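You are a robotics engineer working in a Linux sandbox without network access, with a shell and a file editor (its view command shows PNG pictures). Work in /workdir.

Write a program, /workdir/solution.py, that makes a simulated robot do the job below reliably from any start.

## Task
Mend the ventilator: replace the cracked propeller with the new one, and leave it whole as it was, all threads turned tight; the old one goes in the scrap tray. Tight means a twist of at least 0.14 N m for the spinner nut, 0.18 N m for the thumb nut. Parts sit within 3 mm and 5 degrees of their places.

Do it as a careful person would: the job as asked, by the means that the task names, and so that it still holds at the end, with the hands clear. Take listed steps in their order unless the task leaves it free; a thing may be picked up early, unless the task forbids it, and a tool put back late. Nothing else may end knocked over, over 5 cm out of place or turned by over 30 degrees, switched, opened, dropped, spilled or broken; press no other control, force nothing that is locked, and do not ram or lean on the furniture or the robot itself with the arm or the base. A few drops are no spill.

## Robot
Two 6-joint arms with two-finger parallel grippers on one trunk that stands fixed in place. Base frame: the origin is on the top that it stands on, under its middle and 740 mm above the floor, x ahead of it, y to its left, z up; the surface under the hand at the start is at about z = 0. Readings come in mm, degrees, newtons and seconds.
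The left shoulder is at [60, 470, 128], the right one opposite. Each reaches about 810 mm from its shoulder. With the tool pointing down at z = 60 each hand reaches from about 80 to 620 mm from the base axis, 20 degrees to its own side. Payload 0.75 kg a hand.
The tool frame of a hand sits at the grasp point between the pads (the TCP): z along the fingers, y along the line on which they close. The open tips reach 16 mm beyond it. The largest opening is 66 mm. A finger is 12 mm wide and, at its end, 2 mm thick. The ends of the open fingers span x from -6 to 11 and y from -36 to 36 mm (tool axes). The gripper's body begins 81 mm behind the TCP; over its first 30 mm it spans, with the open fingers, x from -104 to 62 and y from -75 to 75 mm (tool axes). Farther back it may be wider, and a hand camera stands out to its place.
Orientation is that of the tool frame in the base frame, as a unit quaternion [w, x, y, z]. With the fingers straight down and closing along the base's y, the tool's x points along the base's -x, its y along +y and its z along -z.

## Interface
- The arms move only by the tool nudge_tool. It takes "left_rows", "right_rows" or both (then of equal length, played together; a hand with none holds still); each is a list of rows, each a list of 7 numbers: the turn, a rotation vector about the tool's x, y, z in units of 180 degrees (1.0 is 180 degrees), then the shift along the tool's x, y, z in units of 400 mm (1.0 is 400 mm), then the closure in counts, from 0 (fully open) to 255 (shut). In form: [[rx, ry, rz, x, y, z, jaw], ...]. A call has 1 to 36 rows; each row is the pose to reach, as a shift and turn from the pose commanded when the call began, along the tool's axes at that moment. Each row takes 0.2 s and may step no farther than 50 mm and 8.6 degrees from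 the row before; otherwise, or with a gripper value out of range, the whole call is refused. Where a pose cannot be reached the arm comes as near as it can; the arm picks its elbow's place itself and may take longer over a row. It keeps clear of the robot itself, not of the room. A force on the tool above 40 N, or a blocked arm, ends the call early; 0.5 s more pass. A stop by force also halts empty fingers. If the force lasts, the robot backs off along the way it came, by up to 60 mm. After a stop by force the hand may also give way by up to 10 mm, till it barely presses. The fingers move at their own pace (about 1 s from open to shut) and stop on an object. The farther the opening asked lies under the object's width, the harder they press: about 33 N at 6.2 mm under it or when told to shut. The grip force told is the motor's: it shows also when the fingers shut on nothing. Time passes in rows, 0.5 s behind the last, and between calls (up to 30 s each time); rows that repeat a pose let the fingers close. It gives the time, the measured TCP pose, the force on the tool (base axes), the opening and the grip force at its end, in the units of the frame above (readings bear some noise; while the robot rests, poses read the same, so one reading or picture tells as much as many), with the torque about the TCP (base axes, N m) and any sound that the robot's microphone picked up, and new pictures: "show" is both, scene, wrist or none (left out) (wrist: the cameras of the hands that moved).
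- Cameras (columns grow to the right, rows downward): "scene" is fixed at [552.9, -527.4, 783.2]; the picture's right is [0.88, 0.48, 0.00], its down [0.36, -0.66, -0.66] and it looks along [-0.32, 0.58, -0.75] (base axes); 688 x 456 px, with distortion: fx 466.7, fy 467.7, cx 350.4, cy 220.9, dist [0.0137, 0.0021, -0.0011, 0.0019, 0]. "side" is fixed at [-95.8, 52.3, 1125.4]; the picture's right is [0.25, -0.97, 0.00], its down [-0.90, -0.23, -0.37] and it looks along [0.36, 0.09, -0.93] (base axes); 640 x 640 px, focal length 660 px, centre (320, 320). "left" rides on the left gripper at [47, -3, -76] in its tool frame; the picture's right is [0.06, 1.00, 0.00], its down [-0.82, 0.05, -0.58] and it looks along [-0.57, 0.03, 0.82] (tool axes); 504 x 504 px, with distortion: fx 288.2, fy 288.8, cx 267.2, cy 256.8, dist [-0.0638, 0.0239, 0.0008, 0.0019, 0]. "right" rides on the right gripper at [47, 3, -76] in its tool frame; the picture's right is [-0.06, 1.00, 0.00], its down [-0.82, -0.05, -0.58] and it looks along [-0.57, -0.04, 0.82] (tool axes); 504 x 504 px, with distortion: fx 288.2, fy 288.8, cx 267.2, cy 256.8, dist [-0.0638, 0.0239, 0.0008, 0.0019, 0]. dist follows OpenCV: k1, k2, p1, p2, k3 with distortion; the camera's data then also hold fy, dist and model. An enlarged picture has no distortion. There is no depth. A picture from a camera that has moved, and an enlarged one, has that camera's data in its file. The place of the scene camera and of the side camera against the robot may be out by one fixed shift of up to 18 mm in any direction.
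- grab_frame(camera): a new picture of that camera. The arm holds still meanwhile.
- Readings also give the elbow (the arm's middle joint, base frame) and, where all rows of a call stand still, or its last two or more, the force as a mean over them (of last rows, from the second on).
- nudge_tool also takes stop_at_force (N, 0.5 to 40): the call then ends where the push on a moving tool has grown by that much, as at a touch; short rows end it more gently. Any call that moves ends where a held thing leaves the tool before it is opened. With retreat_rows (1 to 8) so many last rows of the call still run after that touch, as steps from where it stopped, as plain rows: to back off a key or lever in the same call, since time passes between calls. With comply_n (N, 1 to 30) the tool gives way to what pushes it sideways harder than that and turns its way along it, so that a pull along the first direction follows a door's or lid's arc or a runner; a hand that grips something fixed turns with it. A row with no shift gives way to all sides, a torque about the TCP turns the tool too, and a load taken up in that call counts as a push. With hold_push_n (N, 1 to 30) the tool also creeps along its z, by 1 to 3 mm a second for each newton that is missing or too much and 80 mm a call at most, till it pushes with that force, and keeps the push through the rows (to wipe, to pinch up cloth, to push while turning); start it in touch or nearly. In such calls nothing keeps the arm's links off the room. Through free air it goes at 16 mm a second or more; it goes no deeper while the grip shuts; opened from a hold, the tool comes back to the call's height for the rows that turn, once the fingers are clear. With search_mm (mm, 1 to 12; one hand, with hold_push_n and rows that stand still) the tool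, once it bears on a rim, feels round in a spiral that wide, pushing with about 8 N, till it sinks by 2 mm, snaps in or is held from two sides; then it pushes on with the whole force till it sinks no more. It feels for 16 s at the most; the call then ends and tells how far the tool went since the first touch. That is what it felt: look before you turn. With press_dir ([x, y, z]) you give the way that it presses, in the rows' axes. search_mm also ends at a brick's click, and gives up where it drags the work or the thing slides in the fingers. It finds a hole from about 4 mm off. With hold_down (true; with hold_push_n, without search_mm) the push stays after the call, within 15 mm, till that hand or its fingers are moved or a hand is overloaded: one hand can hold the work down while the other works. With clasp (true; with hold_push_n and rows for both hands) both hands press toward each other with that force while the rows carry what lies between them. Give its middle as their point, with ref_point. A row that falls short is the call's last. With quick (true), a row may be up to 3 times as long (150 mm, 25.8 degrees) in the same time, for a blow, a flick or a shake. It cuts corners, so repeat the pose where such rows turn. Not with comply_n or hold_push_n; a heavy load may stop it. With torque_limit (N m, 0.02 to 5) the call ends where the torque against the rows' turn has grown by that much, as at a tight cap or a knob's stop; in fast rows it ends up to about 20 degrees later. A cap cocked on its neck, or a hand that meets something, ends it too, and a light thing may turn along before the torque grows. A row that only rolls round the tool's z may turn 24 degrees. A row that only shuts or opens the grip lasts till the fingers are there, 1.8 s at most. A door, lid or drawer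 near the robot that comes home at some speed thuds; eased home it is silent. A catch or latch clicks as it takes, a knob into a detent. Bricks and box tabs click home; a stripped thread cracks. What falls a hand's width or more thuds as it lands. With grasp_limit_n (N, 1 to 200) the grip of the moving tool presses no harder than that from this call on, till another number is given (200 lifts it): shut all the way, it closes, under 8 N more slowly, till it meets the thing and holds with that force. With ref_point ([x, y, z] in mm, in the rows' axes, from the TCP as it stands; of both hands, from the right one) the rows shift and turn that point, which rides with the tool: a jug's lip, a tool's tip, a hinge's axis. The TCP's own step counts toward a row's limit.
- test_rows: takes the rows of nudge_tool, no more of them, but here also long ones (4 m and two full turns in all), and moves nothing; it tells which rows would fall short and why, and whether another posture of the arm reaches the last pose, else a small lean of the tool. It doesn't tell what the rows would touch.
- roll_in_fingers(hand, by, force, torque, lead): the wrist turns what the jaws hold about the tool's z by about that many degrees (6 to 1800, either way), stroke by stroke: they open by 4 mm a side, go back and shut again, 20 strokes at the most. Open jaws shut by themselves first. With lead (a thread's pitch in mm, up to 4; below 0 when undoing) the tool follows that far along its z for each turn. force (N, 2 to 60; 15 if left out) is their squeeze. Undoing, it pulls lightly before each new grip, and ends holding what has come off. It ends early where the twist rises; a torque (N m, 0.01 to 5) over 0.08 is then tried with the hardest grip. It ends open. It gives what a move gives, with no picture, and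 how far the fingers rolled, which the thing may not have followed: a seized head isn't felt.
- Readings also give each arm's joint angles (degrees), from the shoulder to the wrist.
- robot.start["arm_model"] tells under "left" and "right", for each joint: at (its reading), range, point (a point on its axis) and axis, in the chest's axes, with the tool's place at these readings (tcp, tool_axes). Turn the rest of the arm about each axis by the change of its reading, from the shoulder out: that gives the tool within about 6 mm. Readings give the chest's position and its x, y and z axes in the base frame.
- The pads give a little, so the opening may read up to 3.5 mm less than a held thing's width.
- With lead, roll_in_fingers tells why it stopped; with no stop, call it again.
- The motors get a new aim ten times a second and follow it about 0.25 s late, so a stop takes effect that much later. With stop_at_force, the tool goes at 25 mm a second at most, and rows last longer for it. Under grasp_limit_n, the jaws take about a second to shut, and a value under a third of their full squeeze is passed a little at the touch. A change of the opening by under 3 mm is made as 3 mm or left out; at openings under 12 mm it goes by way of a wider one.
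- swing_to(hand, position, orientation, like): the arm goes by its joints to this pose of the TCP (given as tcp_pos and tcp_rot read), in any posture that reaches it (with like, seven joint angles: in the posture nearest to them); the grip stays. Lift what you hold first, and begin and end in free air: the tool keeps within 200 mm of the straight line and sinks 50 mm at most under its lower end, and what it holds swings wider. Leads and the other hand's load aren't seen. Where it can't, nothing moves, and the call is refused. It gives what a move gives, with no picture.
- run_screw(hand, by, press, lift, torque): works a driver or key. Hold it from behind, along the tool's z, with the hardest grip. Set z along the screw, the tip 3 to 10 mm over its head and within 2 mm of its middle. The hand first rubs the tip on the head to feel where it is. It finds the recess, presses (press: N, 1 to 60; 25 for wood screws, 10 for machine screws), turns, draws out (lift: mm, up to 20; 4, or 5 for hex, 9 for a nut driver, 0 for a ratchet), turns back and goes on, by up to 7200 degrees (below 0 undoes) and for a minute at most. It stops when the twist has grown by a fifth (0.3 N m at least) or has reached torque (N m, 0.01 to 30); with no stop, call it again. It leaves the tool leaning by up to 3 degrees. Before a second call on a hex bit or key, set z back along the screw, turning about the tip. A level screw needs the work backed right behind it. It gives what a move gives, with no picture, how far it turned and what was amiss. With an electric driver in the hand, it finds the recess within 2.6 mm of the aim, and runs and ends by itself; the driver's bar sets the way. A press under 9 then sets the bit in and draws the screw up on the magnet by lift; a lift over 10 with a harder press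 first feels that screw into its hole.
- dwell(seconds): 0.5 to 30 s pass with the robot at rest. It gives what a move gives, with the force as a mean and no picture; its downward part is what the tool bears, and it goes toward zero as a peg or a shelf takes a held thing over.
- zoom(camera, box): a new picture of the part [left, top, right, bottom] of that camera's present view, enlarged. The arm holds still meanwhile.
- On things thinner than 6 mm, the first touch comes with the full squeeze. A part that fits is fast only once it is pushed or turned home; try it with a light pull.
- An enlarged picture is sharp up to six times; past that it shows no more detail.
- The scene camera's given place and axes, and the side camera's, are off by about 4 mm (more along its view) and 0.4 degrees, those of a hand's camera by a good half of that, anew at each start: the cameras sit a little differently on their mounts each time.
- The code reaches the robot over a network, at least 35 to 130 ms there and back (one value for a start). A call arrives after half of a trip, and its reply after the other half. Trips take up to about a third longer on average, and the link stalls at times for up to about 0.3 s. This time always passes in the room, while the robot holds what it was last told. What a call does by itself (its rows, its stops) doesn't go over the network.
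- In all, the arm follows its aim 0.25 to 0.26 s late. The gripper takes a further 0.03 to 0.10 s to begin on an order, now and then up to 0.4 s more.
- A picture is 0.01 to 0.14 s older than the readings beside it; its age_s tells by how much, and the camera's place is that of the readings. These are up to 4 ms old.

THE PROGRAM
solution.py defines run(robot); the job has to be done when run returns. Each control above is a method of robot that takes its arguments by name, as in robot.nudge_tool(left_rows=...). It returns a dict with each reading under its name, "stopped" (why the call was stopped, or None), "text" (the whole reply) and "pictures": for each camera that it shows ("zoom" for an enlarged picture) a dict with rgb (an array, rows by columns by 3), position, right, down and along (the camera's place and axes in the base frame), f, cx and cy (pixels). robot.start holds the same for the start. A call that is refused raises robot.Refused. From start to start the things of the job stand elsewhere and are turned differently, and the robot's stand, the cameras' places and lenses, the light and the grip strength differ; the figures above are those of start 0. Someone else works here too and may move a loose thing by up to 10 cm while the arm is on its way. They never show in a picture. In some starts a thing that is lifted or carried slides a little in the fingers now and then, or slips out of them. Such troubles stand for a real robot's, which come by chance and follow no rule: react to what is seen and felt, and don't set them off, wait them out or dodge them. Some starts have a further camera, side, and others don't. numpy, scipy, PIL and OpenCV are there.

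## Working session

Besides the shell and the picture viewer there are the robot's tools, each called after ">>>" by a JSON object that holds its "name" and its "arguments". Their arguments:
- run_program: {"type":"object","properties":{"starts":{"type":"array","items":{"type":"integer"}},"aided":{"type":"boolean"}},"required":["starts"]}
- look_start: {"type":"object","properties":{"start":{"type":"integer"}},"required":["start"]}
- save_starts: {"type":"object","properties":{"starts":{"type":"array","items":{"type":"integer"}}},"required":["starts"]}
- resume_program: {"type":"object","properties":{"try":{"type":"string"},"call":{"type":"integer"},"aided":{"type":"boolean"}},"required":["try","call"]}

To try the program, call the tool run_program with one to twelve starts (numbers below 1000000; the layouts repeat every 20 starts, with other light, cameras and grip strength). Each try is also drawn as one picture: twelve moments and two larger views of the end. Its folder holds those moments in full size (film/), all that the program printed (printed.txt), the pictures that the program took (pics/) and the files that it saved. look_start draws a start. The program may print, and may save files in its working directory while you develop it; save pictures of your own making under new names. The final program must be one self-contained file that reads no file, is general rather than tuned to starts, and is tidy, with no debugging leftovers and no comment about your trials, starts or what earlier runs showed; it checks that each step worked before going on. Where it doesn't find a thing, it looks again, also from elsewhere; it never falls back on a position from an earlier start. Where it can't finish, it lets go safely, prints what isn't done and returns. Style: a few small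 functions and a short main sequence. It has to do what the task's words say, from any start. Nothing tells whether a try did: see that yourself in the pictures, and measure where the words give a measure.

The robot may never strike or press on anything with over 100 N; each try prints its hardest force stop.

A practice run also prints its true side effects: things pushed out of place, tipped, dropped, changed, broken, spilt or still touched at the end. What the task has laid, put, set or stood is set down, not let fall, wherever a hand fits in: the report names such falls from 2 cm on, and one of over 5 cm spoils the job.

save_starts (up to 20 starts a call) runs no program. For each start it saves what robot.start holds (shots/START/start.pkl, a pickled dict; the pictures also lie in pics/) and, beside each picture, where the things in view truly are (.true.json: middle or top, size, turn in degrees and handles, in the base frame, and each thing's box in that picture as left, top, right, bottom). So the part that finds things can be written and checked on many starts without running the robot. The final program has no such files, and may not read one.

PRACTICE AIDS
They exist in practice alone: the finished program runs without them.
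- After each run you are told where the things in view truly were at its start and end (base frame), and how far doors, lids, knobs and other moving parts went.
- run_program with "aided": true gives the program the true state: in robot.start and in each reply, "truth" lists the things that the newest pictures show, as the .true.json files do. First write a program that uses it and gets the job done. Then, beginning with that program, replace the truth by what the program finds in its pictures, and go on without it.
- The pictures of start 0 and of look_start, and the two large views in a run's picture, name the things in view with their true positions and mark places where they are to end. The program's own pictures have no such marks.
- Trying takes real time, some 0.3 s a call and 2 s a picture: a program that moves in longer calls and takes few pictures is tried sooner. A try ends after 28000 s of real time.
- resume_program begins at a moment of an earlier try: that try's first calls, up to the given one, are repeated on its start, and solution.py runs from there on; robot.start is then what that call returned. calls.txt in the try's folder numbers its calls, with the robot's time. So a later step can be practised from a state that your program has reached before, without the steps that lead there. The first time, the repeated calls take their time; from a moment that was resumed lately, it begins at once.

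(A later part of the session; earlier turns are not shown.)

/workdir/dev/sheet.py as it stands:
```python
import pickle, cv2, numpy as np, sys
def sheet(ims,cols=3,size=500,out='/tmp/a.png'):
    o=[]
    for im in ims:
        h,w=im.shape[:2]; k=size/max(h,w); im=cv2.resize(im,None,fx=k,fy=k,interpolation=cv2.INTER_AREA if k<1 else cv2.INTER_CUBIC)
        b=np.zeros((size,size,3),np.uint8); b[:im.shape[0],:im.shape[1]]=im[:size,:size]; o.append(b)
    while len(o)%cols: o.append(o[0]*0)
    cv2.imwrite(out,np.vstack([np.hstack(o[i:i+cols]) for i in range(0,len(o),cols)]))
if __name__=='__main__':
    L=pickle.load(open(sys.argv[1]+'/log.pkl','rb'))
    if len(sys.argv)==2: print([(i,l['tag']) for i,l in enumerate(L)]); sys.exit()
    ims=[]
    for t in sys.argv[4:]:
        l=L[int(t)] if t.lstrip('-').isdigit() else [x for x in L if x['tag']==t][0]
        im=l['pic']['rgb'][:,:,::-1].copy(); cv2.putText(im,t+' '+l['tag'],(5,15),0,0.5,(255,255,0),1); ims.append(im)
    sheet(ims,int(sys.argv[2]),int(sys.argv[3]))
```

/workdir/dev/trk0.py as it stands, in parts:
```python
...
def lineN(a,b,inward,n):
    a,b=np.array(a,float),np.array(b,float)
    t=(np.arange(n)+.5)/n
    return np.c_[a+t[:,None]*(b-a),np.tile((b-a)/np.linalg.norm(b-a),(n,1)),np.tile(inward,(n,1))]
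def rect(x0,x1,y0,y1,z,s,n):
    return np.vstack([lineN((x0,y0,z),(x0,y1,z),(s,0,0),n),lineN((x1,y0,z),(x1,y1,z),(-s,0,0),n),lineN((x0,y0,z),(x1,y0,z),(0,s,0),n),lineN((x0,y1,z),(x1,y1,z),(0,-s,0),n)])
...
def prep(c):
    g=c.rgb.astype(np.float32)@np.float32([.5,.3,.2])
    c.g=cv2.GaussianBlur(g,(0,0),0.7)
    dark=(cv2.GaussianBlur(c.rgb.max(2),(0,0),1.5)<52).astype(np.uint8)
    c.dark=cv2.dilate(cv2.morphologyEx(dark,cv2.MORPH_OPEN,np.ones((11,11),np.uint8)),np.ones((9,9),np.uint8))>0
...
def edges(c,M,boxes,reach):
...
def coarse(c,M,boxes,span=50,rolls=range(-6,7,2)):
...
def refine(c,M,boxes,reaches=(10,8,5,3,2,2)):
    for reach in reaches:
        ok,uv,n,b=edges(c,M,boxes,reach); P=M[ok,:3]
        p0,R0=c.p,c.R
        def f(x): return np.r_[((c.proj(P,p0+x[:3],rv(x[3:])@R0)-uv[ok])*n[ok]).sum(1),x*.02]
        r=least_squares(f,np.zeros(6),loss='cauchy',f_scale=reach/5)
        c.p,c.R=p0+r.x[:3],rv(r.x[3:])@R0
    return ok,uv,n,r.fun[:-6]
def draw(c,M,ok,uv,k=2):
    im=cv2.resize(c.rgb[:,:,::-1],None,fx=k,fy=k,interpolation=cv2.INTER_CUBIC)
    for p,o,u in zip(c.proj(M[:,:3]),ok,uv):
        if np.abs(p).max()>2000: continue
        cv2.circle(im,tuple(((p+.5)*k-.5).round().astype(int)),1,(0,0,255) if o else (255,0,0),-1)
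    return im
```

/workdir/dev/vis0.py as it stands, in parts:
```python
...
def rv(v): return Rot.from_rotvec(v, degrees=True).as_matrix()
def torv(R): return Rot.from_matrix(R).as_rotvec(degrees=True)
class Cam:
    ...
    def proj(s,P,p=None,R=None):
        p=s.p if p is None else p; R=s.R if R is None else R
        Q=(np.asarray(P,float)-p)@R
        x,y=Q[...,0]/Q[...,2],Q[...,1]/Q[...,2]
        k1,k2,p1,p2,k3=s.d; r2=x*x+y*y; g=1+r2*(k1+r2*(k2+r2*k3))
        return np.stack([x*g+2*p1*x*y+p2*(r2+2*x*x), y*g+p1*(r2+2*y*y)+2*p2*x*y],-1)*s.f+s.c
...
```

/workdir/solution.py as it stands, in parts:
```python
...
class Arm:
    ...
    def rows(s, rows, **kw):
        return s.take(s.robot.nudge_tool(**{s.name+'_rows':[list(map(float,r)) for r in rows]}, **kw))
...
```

View /tmp/a.png

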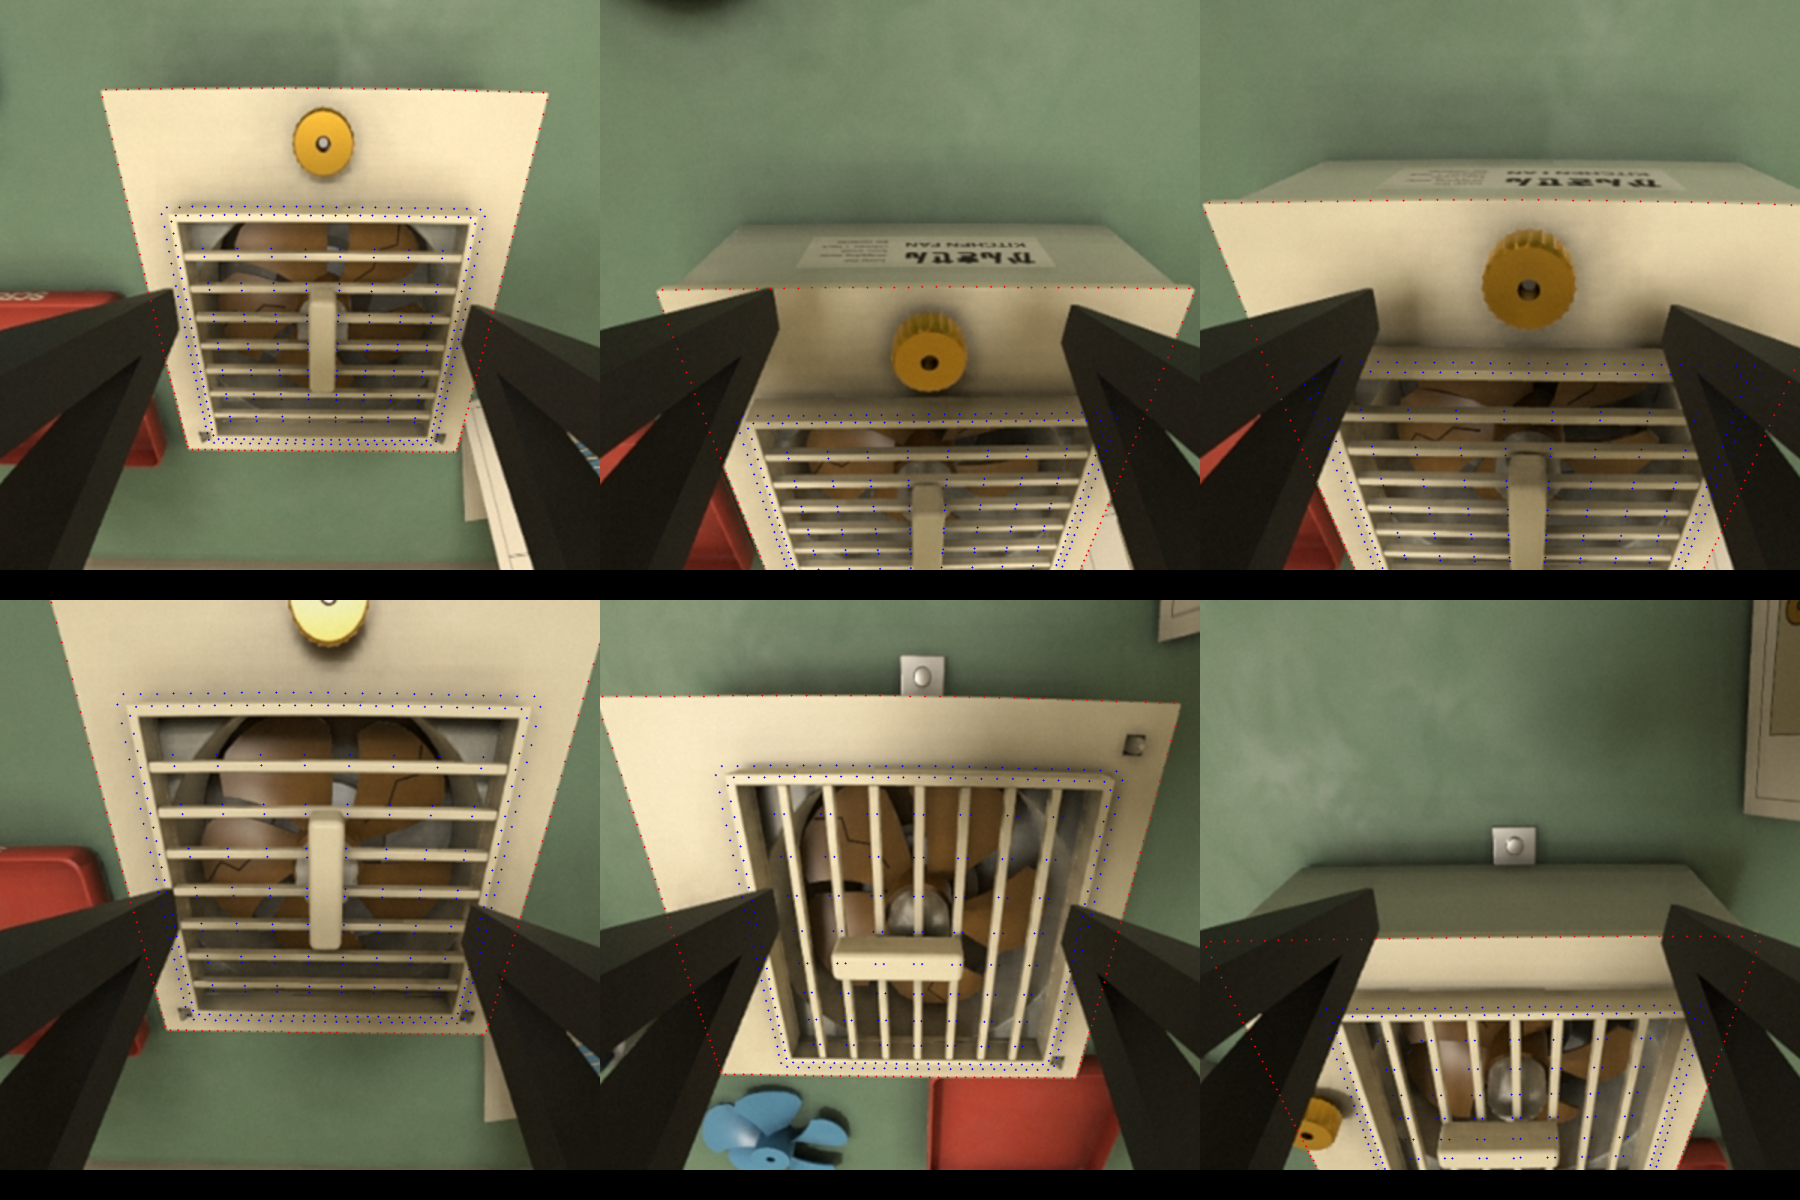

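```bash
cd /workdir; cat > dev/ba.py <<'EOF'
from trk0 import *
def bundle(cams,model,g,boxes,reaches=(5,4,3,2,2),use=None):
    g=np.array(g,float)
    for reach in reaches:
        M=model(g); E=[edges(c,M,boxes,reach*getattr(c,'k',1)) for c in cams]
        def f(x):
            M=model(g+x[:len(g)]); out=[x[:len(g)]*.01]
            for i,(c,(ok,uv,n,b)) in enumerate(zip(cams,E)):
                y=x[len(g)+6*i:][:6]
                out+= [((c.proj(M[ok,:3],c.p+y[:3],rv(y[3:])@c.R)-uv[ok])*n[ok]).sum(1),y*.01]
            return np.concatenate(out)
        r=least_squares(f,np.zeros(len(g)+6*len(cams)),loss='cauchy',f_scale=reach/6,max_nfev=15)
        for i,c in enumerate(cams):
            y=r.x[len(g)+6*i:][:6]; c.p=c.p+y[:3]; c.R=rv(y[3:])@c.R
        g=g+r.x[:len(g)]; print(reach,g,np.median(np.abs(r.fun)))
    return g
EOF
cat > /tmp/t.py <<'EOF'
import sys; sys.path.insert(0,'/workdir/dev')
from ba import *
from sheet import sheet
def panel(g):
    zp,fo,fi,zf,sp,sw,zs,fo2,fi2,x0,x1=g
    M=[rect(x0,x1,-102,102,zp*0+89,1,40),rect(-fo,fo,-fo2,fo2,zf,1,25),rect(-fi,fi,-fi2,fi2,zf,-1,25)]
    for k in range(-3,4):
        for s in (-1,1): M.append(lineN((k*sp+s*sw,-70,zs),(k*sp+s*sw,70,zs),(-s,0,0),8))
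    M.append(rect(x0,x1,-102,102,zp-89,1,20))
    return np.vstack(M)
g=np.array([89,75,71,104,17.75,2,104,75,71.,-127,102])
boxes=[((-73,-73,89),(73,73,101)),((-29,-8,105),(29,8,126)),((-121,-14,89),(-93,14,111)),((-126,-101,0),(101,101,88))]
cams=[]; ims=[]
M=panel(g)
for run,V,tags in (('005_start6',[270,100,0],'a b c d e f g az dz ez'),('003_start0',[320,100,0],'a2 mid mid-90 yaw90')):
  for l in pickle.load(open(f'/workdir/runs/{run}/log.pkl','rb')):
    if l['tag'] not in tags.split(): continue
    c=Cam(l['pic']); c.p=c.p-V; c.p0=c.p.copy(); prep(c); coarse(c,M[:-80],boxes); 
    ok,uv,n,res=refine(c,M[:160],boxes,(12,8,5,3)); cams.append(c); c.tag=l['tag']
g=bundle(cams,panel,g,boxes)
M=panel(g)
for c in cams:
    ok,uv,n,b=edges(c,M,boxes,2); res=((c.proj(M[:,:3])-uv)*n).sum(1)
    gr=[(0,40),(40,80),(80,120),(120,160),(160,185),(185,210),(210,235),(235,260),(260,285),(285,310),(310,335),(335,360),(360,472),(472,552)]
    print(c.tag.ljust(6),c.p-c.p0,torv(c.R@c.R0.T),' '.join('%5.2f'%np.median(res[a:b][ok[a:b]]) if ok[a:b].sum()>4 else '  -  ' for a,b in gr))
    ims.append(draw(c,M,ok,uv)[:760,100:900])
sheet([ims[i] for i in (0,2,4,5,7,8)],3,600)
EOF
python3 /tmp/t.py
```

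```text
5 [  97.94   75.8    71.95  104.88   17.98    1.99  104.29   75.86   72.19 -127.08  101.75] 0.14355282635633523
4 [  98.6    75.79   71.96  104.82   17.98    1.97  104.28   75.89   72.23 -127.11  101.69] 0.13534252365955807
3 [ 102.56   75.84   72.02  104.89   17.99    1.97  104.32   75.87   72.21 -127.14  101.84] 0.11368614261082684
2 [ 104.19   75.87   72.05  104.94   18.      1.96  104.35   75.85   72.19 -127.15  101.92] 0.10383269804168066
2 [ 104.41   75.87   72.05  104.94   18.      1.96  104.35   75.85   72.19 -127.15  101.92] 0.10437326352346044
a      [ 0.62  2.25 -6.02] [ 0.07 -1.45 -2.82]  0.03  0.01 -0.01 -0.03  0.00  0.07 -0.05 -0.03  0.06  0.03 -0.00 -0.00  0.04   -  
az     [ 0.3   2.31 -6.01] [ 0.01 -1.42 -2.88] -0.02  0.01 -0.03 -0.03  0.04 -0.18  0.02  0.04  0.03  0.01 -0.02 -0.02 -0.06   -  
b      [ 0.61  2.89 -5.93] [-0.06 -1.35 -3.1 ]  0.06  0.20  0.03  0.04 -0.05  0.32 -0.06 -0.11  0.14  0.44 -0.04 -0.05  0.14 -0.96
c      [-0.13  3.   -6.39] [ 0.   -1.48 -3.17] -0.07  0.17  0.06  0.00  0.23  0.32 -0.06 -0.24  0.05  0.20  0.03  0.01  0.08  0.22
d      [ 0.19  2.57 -6.05] [ 0.12 -1.45 -2.95]   -   -0.04  0.00  0.01 -0.01 -0.20 -0.02 -0.02  0.18 -0.06  0.02 -0.02 -0.00   -  
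dz     [48.98 68.41 19.38] [-9.8   9.76 -9.88]   -    0.02 -0.00   -     -     -     -     -     -    1.21   -     -   -0.62   -  
e      [ 4.27 -0.5  -5.06] [-0.08 -1.02 -3.  ] -0.05 -0.00  0.03 -0.07 -0.05 -0.05  0.03  0.03 -0.12 -0.06  0.01  0.08  0.03  1.12
ez     [-14.01  -0.18  -5.39] [-0.12 -1.1  -3.04]   -     -    0.10 -0.01   -   -0.22  0.02 -0.05   -     -    0.11 -0.05 -0.03  1.69
f      [ 4.64 -0.75 -4.2 ] [ 0.29 -1.06 -3.15]  0.03  0.08  0.08  0.04 -0.10 -0.36  0.15  0.04 -0.06 -0.03  0.52  0.11  0.03 -0.24
g      [ 3.6   2.18 -5.81] [-0.05 -1.33 -3.1 ] -0.02  0.04  0.09  0.45  0.09  2.10   -    0.03  0.08  0.14  0.11  0.12  0.08 -0.56
a2     [ 0.68 -1.79 -3.1 ] [ 1.48 -2.05 -0.69]  0.03  0.02 -0.04 -0.00  0.15  0.22 -0.05 -0.11  0.08  0.05 -0.03 -0.01  0.05  0.09
yaw90  [ 2.87 -3.29 -2.47] [ 1.63 -2.11 -1.27] -0.01   -     -   -0.03  0.05   -     -    0.28  0.01   -     -    0.02 -0.08   -  
mid    [-0.93 -2.46 -3.25] [ 2.07 -1.48 -0.92]   -   -0.02 -0.05 -0.01   -   -0.06 -0.01 -0.02   -   -0.12  0.02  0.04  0.01   -  
mid-90 [ 0.35  0.96 -0.22] [ 2.16 -1.41 -0.84] -0.04 -0.04  0.02   -   -0.32  0.07 -0.03   -   -0.25 -0.12  0.00  0.19 -0.03   -  
```

View /tmp/a.png

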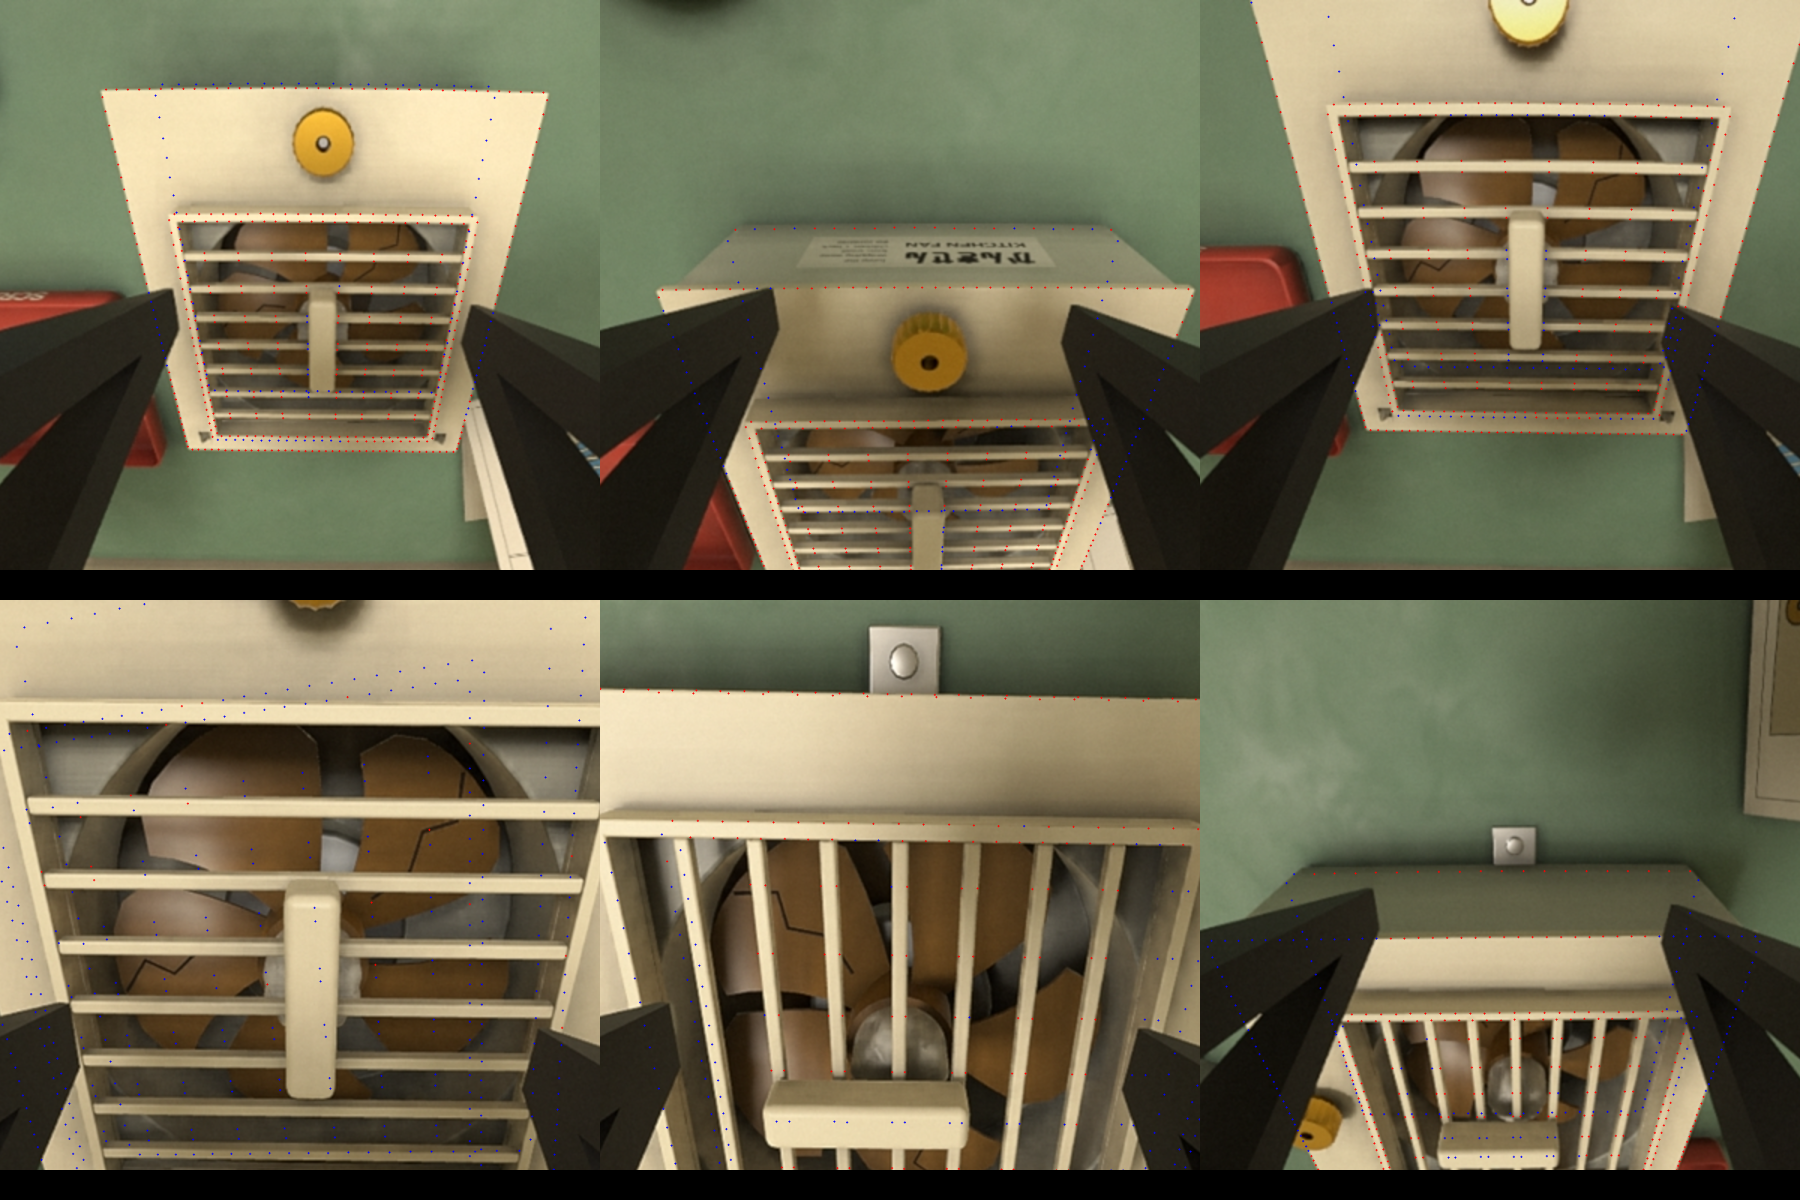

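```bash
cd /workdir; cat >> dev/trk0.py <<'EOF'
def panel_model():
    M=[rect(-127,102,-102,102,89,1,40),rect(-76,76,-76,76,105,1,25),rect(-72,72,-72,72,105,-1,25)]
    for k in range(-3,4):
        for s in (-1,1): M.append(lineN((k*18+s*2,-70,104.4),(k*18+s*2,70,104.4),(-s,0,0),8))
    return np.vstack(M)
PBOX=[((-73,-73,89),(73,73,101)),((-29,-8,105),(29,8,126)),((-121,-14,89),(-93,14,111)),((-126,-101,0),(101,101,88))]
EOF
cat > /tmp/t.py <<'EOF'
import sys; sys.path.insert(0,'/workdir/dev')
from trk0 import *
M=panel_model(); V=np.array([320,100,0])
L=pickle.load(open('/workdir/runs/003_start0/log.pkl','rb'))
am=pickle.load(open('/workdir/shots/0/start.pkl','rb'))['arm_model']['left']
def fk(q):
    R=np.eye(3); t=np.zeros(3)
    for a,p,x,qq in zip(am['at'],am['point'],am['axis'],q):
        Rj=rv(np.array(x)*(qq-a)); p=np.array(p); t=t+R@(p-Rj@p); R=R@Rj
    return R@am['tcp']+t+[0,0,128], R@np.array(am['tool_axes']).T
for l in L:
    c=Cam(l['pic']); c.p=c.p-V; c.p0=c.p.copy(); prep(c); coarse(c,M,PBOX); refine(c,M[:160],PBOX,(10,6,3))
    ok,uv,n,res=refine(c,M,PBOX,(3,2,2))
    E=c.R@c.R0.T; tcp=c.p+E@(l['p']-V-c.p0)+V
    p,R=fk(l['q'])
    print(l['tag'].ljust(8),ok.sum(),'%.2f'%np.median(np.abs(res)),l['p'],'err',tcp-l['p'],torv(E),'tool',torv(l['R'].T@E@l['R']),'fk',p-l['p'],torv(R@l['R'].T))
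EOF
python3 /tmp/t.py
```

```text
start    427 0.12 [262.6 123.7 313.8] err [ 1.81  0.22 -1.6 ] [ 1.7  -1.6   0.17] tool [-1.71 -1.59 -0.19] fk [ 0.1  -0.31 -0.2 ] [ 0.05 -0.09 -0.04]
a        383 0.13 [195.2  97.8 222.6] err [ 3.45 -0.36 -1.48] [ 1.53 -2.03 -0.73] tool [-1.53 -2.04  0.66] fk [-0.24 -0.23 -0.03] [ 0.01  0.04 -0.05]
a2       391 0.13 [192.5 100.5 230.2] err [ 3.44 -0.44 -1.37] [ 1.47 -2.05 -0.69] tool [-1.47 -2.04  0.7 ] fk [-0.04  0.01 -0.14] [ 0.01  0.   -0.03]
low      342 0.13 [211.5 100.4 183.6] err [ 2.78 -0.69 -1.48] [ 1.59 -1.9  -1.14] tool [-1.57 -1.87  1.22] fk [ 0.63 -0.03 -0.05] [0.03 0.01 0.13]
step01   344 0.13 [212.7 101.  182.8] err [ 2.86 -0.65 -1.8 ] [ 1.59 -1.91 -1.14] tool [-1.56 -1.89  1.22] fk [ 0.69 -0.04  0.23] [ 0.03 -0.11 -0.09]
step01   346 0.15 [215.2 101.6 181.6] err [ 2.55 -0.61 -1.75] [ 1.61 -1.88 -1.16] tool [-1.59 -1.85  1.22] fk [-0.12 -0.14  0.04] [-0.05  0.05  0.15]
step01   352 0.15 [216.5 101.9 181.3] err [ 2.63 -0.47 -1.27] [ 1.58 -1.9  -1.17] tool [-1.56 -1.87  1.24] fk [-0.13  0.1   0.34] [-0.05 -0.07  0.15]
step01   361 0.13 [218.5 102.6 180.2] err [ 2.61 -0.44 -1.53] [ 1.58 -1.86 -1.16] tool [-1.56 -1.84  1.22] fk [-0.14  0.05  0.04] [-0.09 -0.01 -0.07]
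step0-1  349 0.14 [218.6 102.5 180.2] err [ 2.65 -0.47 -1.51] [ 1.6  -1.86 -1.16] tool [-1.58 -1.84  1.21] fk [-0.24  0.15  0.04] [-0.09 -0.01 -0.07]
step0-1  360 0.14 [218.1 102.2 180.2] err [ 2.6  -0.4  -1.44] [ 1.54 -1.86 -1.17] tool [-1.52 -1.84  1.23] fk [-0.38  0.18  0.04] [-0.09 -0.   -0.07]
step0-1  351 0.12 [216.2 101.4 180. ] err [ 2.9  -0.4  -1.57] [ 1.59 -1.89 -1.16] tool [-1.57 -1.87  1.21] fk [-0.37  0.07 -0.46] [-0.    0.04 -0.07]
step0-1  337 0.13 [213.5 100.2 179.7] err [ 2.62 -0.48 -1.64] [ 1.54 -1.9  -1.18] tool [-1.52 -1.88  1.23] fk [-0.25  0.2  -0.16] [-0.   -0.06 -0.18]
step0-1  335 0.16 [211.9  99.7 179.9] err [ 2.76 -0.38 -1.61] [ 1.53 -1.91 -1.17] tool [-1.51 -1.89  1.23] fk [ 0.06  0.16 -0.36] [-0.   -0.06 -0.08]
step0-1  343 0.14 [209.5 100.2 178.2] err [ 2.93 -0.53 -1.71] [ 1.53 -1.92 -1.19] tool [-1.51 -1.91  1.24] fk [ 0.05  0.03 -0.24] [ 0.04  0.06 -0.07]
step01   345 0.13 [209.4 100.3 178.1] err [ 2.97 -0.61 -1.65] [ 1.55 -1.93 -1.19] tool [-1.53 -1.91  1.24] fk [ 0.15 -0.07 -0.14] [ 0.04  0.06 -0.07]
step01   340 0.13 [210.9 100.5 178.1] err [ 2.93 -0.34 -1.7 ] [ 1.54 -1.9  -1.2 ] tool [-1.52 -1.89  1.25] fk [-0.06  0.26 -0.14] [0.04 0.06 0.03]
step11   348 0.14 [211.4 101.1 178.1] err [ 2.69 -0.39 -1.65] [ 1.54 -1.89 -1.18] tool [-1.52 -1.88  1.22] fk [ 0.09 -0.08 -0.14] [0.04 0.06 0.03]
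step11   347 0.12 [211.7 102.7 176.1] err [ 2.87 -0.44 -1.67] [ 1.56 -1.91 -1.19] tool [-1.54 -1.91  1.23] fk [-0.21  0.14 -0.23] [ 0.07  0.09 -0.08]
step11   333 0.13 [212.1 103.8 175.4] err [ 2.75 -0.61 -1.78] [ 1.59 -1.9  -1.21] tool [-1.57 -1.9   1.23] fk [-0.3   0.09 -0.58] [ 0.03  0.05 -0.07]
step11   339 0.15 [211.5 105.7 172.1] err [ 2.85 -0.36 -1.46] [ 1.52 -1.83 -1.25] tool [-1.51 -1.84  1.26] fk [0.19 0.24 0.3 ] [-0.04 -0.06 -0.08]
step1-1  337 0.15 [211.5 105.9 172. ] err [ 2.83 -0.28 -1.41] [ 1.51 -1.82 -1.26] tool [-1.5  -1.83  1.26] fk [ 0.33 -0.28  0.4 ] [-0.13 -0.1  -0.08]
step1-1  343 0.14 [211.8 105.3 172.9] err [ 2.68 -0.29 -1.57] [ 1.58 -1.87 -1.22] tool [-1.56 -1.87  1.23] fk [ 0.19 -0.07  0.02] [-0.11 -0.02  0.04]
step1-1  337 0.12 [212.5 103.7 175.5] err [ 2.89 -0.68 -1.42] [ 1.57 -1.88 -1.2 ] tool [-1.56 -1.88  1.24] fk [ 0.18 -0.12  0.02] [-0.02  0.05  0.03]
step1-1  333 0.12 [212.2 103.3 175.6] err [ 2.9  -0.71 -1.47] [ 1.59 -1.89 -1.2 ] tool [-1.58 -1.88  1.23] fk [-0.16  0.02 -0.08] [-0.02  0.06  0.03]
step1-1  346 0.15 [212.5 101.7 177.7] err [ 2.65 -0.45 -1.65] [ 1.53 -1.88 -1.18] tool [-1.51 -1.87  1.23] fk [ 0.05  0.38 -0.09] [ 0.16  0.05 -0.08]
step1-1  346 0.14 [213.2  99.1 180.2] err [ 2.58 -0.53 -1.54] [ 1.54 -1.91 -1.15] tool [-1.51 -1.89  1.21] fk [-0.24  0.18 -0.3 ] [ 0.02  0.02 -0.07]
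step11   348 0.13 [213.2  98.9 180.2] err [ 2.57 -0.48 -1.64] [ 1.53 -1.91 -1.15] tool [-1.51 -1.89  1.21] fk [-0.08 -0.    0.23] [-0.07 -0.02 -0.07]
step11   346 0.13 [212.9  99.3 179.8] err [ 2.59 -0.49 -1.66] [ 1.53 -1.9  -1.16] tool [-1.5  -1.88  1.22] fk [ 0.06 -0.02  0.1 ] [-0.1   0.02  0.03]
step21   336 0.14 [212.8  99.7 179.3] err [ 2.5  -0.39 -1.7 ] [ 1.55 -1.9  -1.18] tool [-1.52 -1.89  1.24] fk [ 0.   -0.04  0.07] [-0.12  0.06  0.03]
step21   344 0.14 [212.3 101.1 179.1] err [ 2.67 -0.4  -1.69] [ 1.55 -1.91 -1.16] tool [-1.53 -1.9   1.2 ] fk [-0.03 -0.15  0.24] [ 0.02 -0.02 -0.07]
step21   339 0.14 [211.8 101.9 179.3] err [ 2.89 -0.23 -1.71] [ 1.55 -1.88 -1.17] tool [-1.54 -1.88  1.19] fk [0.07 0.02 0.03] [-0.04 -0.02  0.03]
step21   345 0.15 [211.8 101.9 180.7] err [ 2.82 -0.26 -1.56] [ 1.55 -1.92 -1.15] tool [-1.54 -1.92  1.18] fk [ 0.14 -0.17  0.19] [-0.04 -0.02 -0.07]
step2-1  337 0.15 [211.8 101.8 180.9] err [ 2.81 -0.34 -1.61] [ 1.56 -1.92 -1.15] tool [-1.55 -1.92  1.18] fk [ 0.14 -0.07 -0.01] [-0.04 -0.02  0.03]
step2-1  338 0.14 [212.1 100.7 180.1] err [ 2.66 -0.27 -1.56] [ 1.54 -1.91 -1.15] tool [-1.52 -1.9   1.19] fk [ 0.35 -0.19  0.29] [-0.07 -0.06  0.03]
step2-1  352 0.13 [212.2 100.6 179.8] err [ 2.7  -0.27 -1.52] [ 1.54 -1.91 -1.15] tool [-1.52 -1.9   1.2 ] fk [ 0.23 -0.03  0.07] [0.04 0.06 0.03]
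step2-1  342 0.14 [212.5 100.7 178.1] err [ 2.66 -0.52 -1.56] [ 1.55 -1.88 -1.18] tool [-1.53 -1.86  1.23] fk [-0.02 -0.27  0.22] [0.07 0.02 0.03]
step2-1  343 0.14 [212.  100.8 176.7] err [ 2.7  -0.5  -1.75] [ 1.54 -1.9  -1.18] tool [-1.53 -1.88  1.23] fk [ 0.4  -0.17  0.06] [0.07 0.02 0.03]
step2-1  335 0.12 [212.2 101.  175.5] err [ 2.71 -0.38 -1.69] [ 1.57 -1.91 -1.2 ] tool [-1.56 -1.89  1.25] fk [-0.01  0.15 -0.3 ] [0.16 0.06 0.04]
step21   340 0.13 [212.1 101.1 175.4] err [ 2.75 -0.42 -1.62] [ 1.56 -1.91 -1.2 ] tool [-1.54 -1.89  1.25] fk [ 0.09  0.05 -0.2 ] [0.16 0.06 0.04]
step21   333 0.11 [211.9 101.3 175.4] err [ 2.75 -0.39 -1.66] [ 1.56 -1.91 -1.19] tool [-1.54 -1.89  1.24] fk [ 0.29 -0.15 -0.2 ] [0.04 0.06 0.04]
yaw45    277 0.12 [212.2  99.9 175.3] err [ 4.64 -2.01 -1.52] [ 1.64 -2.01 -1.16] tool [ 0.24 -2.57  1.18] fk [ 0.04  0.15 -0.14] [-0.05  0.03 -0.06]
yaw90    147 0.10 [212.5  99.4 171.9] err [ 6.54 -0.85 -1.48] [ 1.61 -2.26 -1.28] tool [ 2.26 -1.61  1.29] fk [-0.15  0.25  0.13] [ 0.05 -0.03 -0.04]
yaw45    266 0.13 [213.5 100.6 169.6] err [ 4.76 -2.04 -1.46] [ 1.65 -1.99 -1.12] tool [ 0.27 -2.58  1.11] fk [ 0.15 -0.3   0.33] [-0.09 -0.11  0.02]
yaw0     330 0.20 [214.7 100.7 168.9] err [ 2.63 -0.38 -1.5 ] [ 1.48 -1.84 -1.25] tool [-1.47 -1.86  1.24] fk [-0.2   0.29 -0.18] [ 0.   -0.01 -0.04]
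yaw-45   288 0.09 [212.5  99.2 167.7] err [ 2.15  1.85 -1.59] [ 1.58 -1.81 -1.25] tool [-2.4  -0.16  1.25] fk [ 0.27  0.44 -0.02] [ 0.07 -0.03 -0.05]
yaw-90   157 0.14 [212.4  99.3 167.6] err [ 3.21  3.56 -1.88] [ 1.74 -1.96 -1.22] tool [-1.95  1.76  1.21] fk [-0.29  0.05  0.08] [-0.03  0.06 -0.11]
yaw-45   292 0.10 [212.5 100.9 168.8] err [ 2.13  1.66 -1.6 ] [ 1.63 -1.81 -1.24] tool [-2.45 -0.1   1.22] fk [ 0.17 -0.06  0.44] [-0.01 -0.08  0.01]
yaw0     348 0.14 [213.8 100.3 169.2] err [ 2.84 -0.43 -1.42] [ 1.59 -1.83 -1.28] tool [-1.58 -1.84  1.27] fk [0.22 0.02 0.04] [-0.09 -0.04 -0.01]
mid      271 0.15 [318.4 102.4 185.6] err [ 1.05 -0.55 -1.9 ] [ 2.08 -1.48 -0.93] tool [-2.07 -1.47  0.95] fk [-0.08 -0.02 -0.07] [0.05 0.07 0.04]
mid-90   284 0.16 [321.8  98.9 181.3] err [ 1.5   3.59 -1.88] [ 2.22 -1.46 -0.83] tool [-1.48  2.21  0.82] fk [ 0.01  0.07 -0.27] [0.03 0.03 0.03]
```

```bash
cd /workdir; cat > dev/base1.py <<'EOF'
import numpy as np, cv2, pickle
from scipy.spatial.transform import Rotation as Rot
np.set_printoptions(precision=2, suppress=True, linewidth=220)
DOWN = np.diag([-1.0, 1.0, -1.0])
def rv(v): return Rot.from_rotvec(v, degrees=True).as_matrix()
def rotz(d): return rv([0,0,d])
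def torv(R): return Rot.from_matrix(R).as_rotvec(degrees=True)
LOG=[]
J=[0,1,3,4,5,6]
class Arm:
    def __init__(s, robot, name):
        s.robot, s.name, s.jaw = robot, name, 0
        m=robot.start['arm_model'][name]
        chest=np.array([0,0,128.])
        s.at=np.array(m['at'])[J]; s.pts=np.array(m['point'])[J]+chest; s.axes=np.array(m['axis'])[J]
        s.axes/=np.linalg.norm(s.axes,axis=1,keepdims=True)
        s.tcp0=np.array(m['tcp'])+chest; s.R0=Rot.from_matrix(np.array(m['tool_axes']).T).as_matrix()
        s.take(robot.start); s.cmd=s.q.copy()
    def fk(s,q,jac=False):
        R,t,P,A=np.eye(3),np.zeros(3),[],[]
        for a,p,x in zip(q-s.at,s.pts,s.axes):
            P.append(R@p+t); A.append(R@x)
            Rj=rv(x*a); t=t+R@(p-Rj@p); R=R@Rj
        p=R@s.tcp0+t
        if jac: return p,R@s.R0,np.vstack([np.radians(np.cross(A,p-np.array(P))).T,np.array(A).T])
        return p,R@s.R0
    def ik(s,p,R,q):
        for _ in range(40):
            p1,R1,Jc=s.fk(q,True); e=np.r_[p-p1,torv(R@R1.T)]
            if np.abs(e).max()<.005: break
            d=np.linalg.solve(Jc.T@Jc+1e-4*np.eye(6),Jc.T@e); q=q+d/max(1,np.abs(d).max()/15)
        return q
    def take(s, r):
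        s.r = r
        if s.name+'_tcp_pos' not in r: return r
        s.p = np.array(r[s.name+'_tcp_pos'], float)
        q = r[s.name+'_tcp_rot']; s.R = Rot.from_quat([q[1], q[2], q[3], q[0]]).as_matrix()
        s.f = np.array(r.get(s.name+'_mean force',r[s.name+'_force'])); s.m=np.array(r[s.name+'_moment']); s.w = r[s.name+'_width']; s.qr=np.array(r[s.name+'_joint angles'])[J]
        q=s.qr.copy(); p1,_,Jc=s.fk(q,True)
        q=q+np.linalg.solve(Jc[:3].T@Jc[:3]/.05**2+np.eye(6)/.03**2,Jc[:3].T@(s.p-p1)/.05**2)
        s.q=q; s.R=s.fk(q)[1]
        return r
    def tau(s):
        Jc=s.fk(s.q,True)[2]; return np.degrees(Jc[:3].T@s.f)/1000+Jc[3:].T@s.m
    def show(s, tag=''):
        print(f'{tag:12s} t={s.r.get("clock")} p',s.p,'rot',torv(s.R@DOWN.T),'F',s.f,'M',s.m,'w',s.w,'q',s.q,'c-q',s.cmd-s.q, s.r['stopped'] or '')
    def play(s, qs, **kw):
        p0,R0=s.fk(s.cmd); rows=[]
        for q in qs:
            p,R=s.fk(q); rows.append([*(torv(R0.T@R)/180),*(R0.T@(p-p0)/400),s.jaw])
        r=s.take(s.robot.nudge_tool(**{s.name+'_rows':[list(map(float,r)) for r in rows]}, **kw)); s.cmd=np.array(qs[-1])
        return r
    def cmd_to(s,q,step=4,**kw):
        n=int(np.ceil(np.abs(q-s.cmd).max()/step)) or 1
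        return s.play([s.cmd+(q-s.cmd)*k/n for k in range(1,n+1)],**kw)
    def pic(s, tag, box=None):
        r = s.robot.grab_frame(camera=s.name) if box is None else s.robot.zoom(camera=s.name, box=box)
        pic = list(r['pictures'].values())[0]
        LOG.append(dict(tag=tag, pic=pic, p=s.p, R=s.R, q=s.q, w=s.w, truth=r.get('truth'), hand=s.name))
        return pic
def save(): pickle.dump(LOG, open('log.pkl','wb'))
def truth(r): return {x['name']:x for x in r['truth'] if 'centre' in x}
EOF
cat > dev/e3.py <<'EOF'
def run(robot):
    T=truth(robot.start)
    v=np.array(T['spinner nut']['centre'])
    for name,ps in (('left',([v[0]-107,v[1],170],[v[0],v[1],160])),('right',([200,-150,120],))):
      A=Arm(robot,name); A.show('start')
      for p in ps:
        A.cmd_to(A.ik(np.array(p,float),DOWN,A.cmd),3); A.show('there')
        for sg,n,st in ((-1,2,2),(1,3,2),(-1,10,.5),(1,10,.5),(-1,4,1.5),(1,1,2)):
            for k in range(n):
                q=A.q; A.cmd_to(A.cmd+sg*st*np.array([.5,1,-.7,1,1,1])); print(sg*st,'moved',A.q-q,'c-q',A.cmd-A.q,'tau',A.tau())
        for k in range(3):
            A.take(robot.dwell(seconds=3)); print('dwell c-q',A.cmd-A.q,'tau',A.tau())
EOF
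cat dev/base1.py dev/e3.py > solution.py
```

```text
(no output)
```

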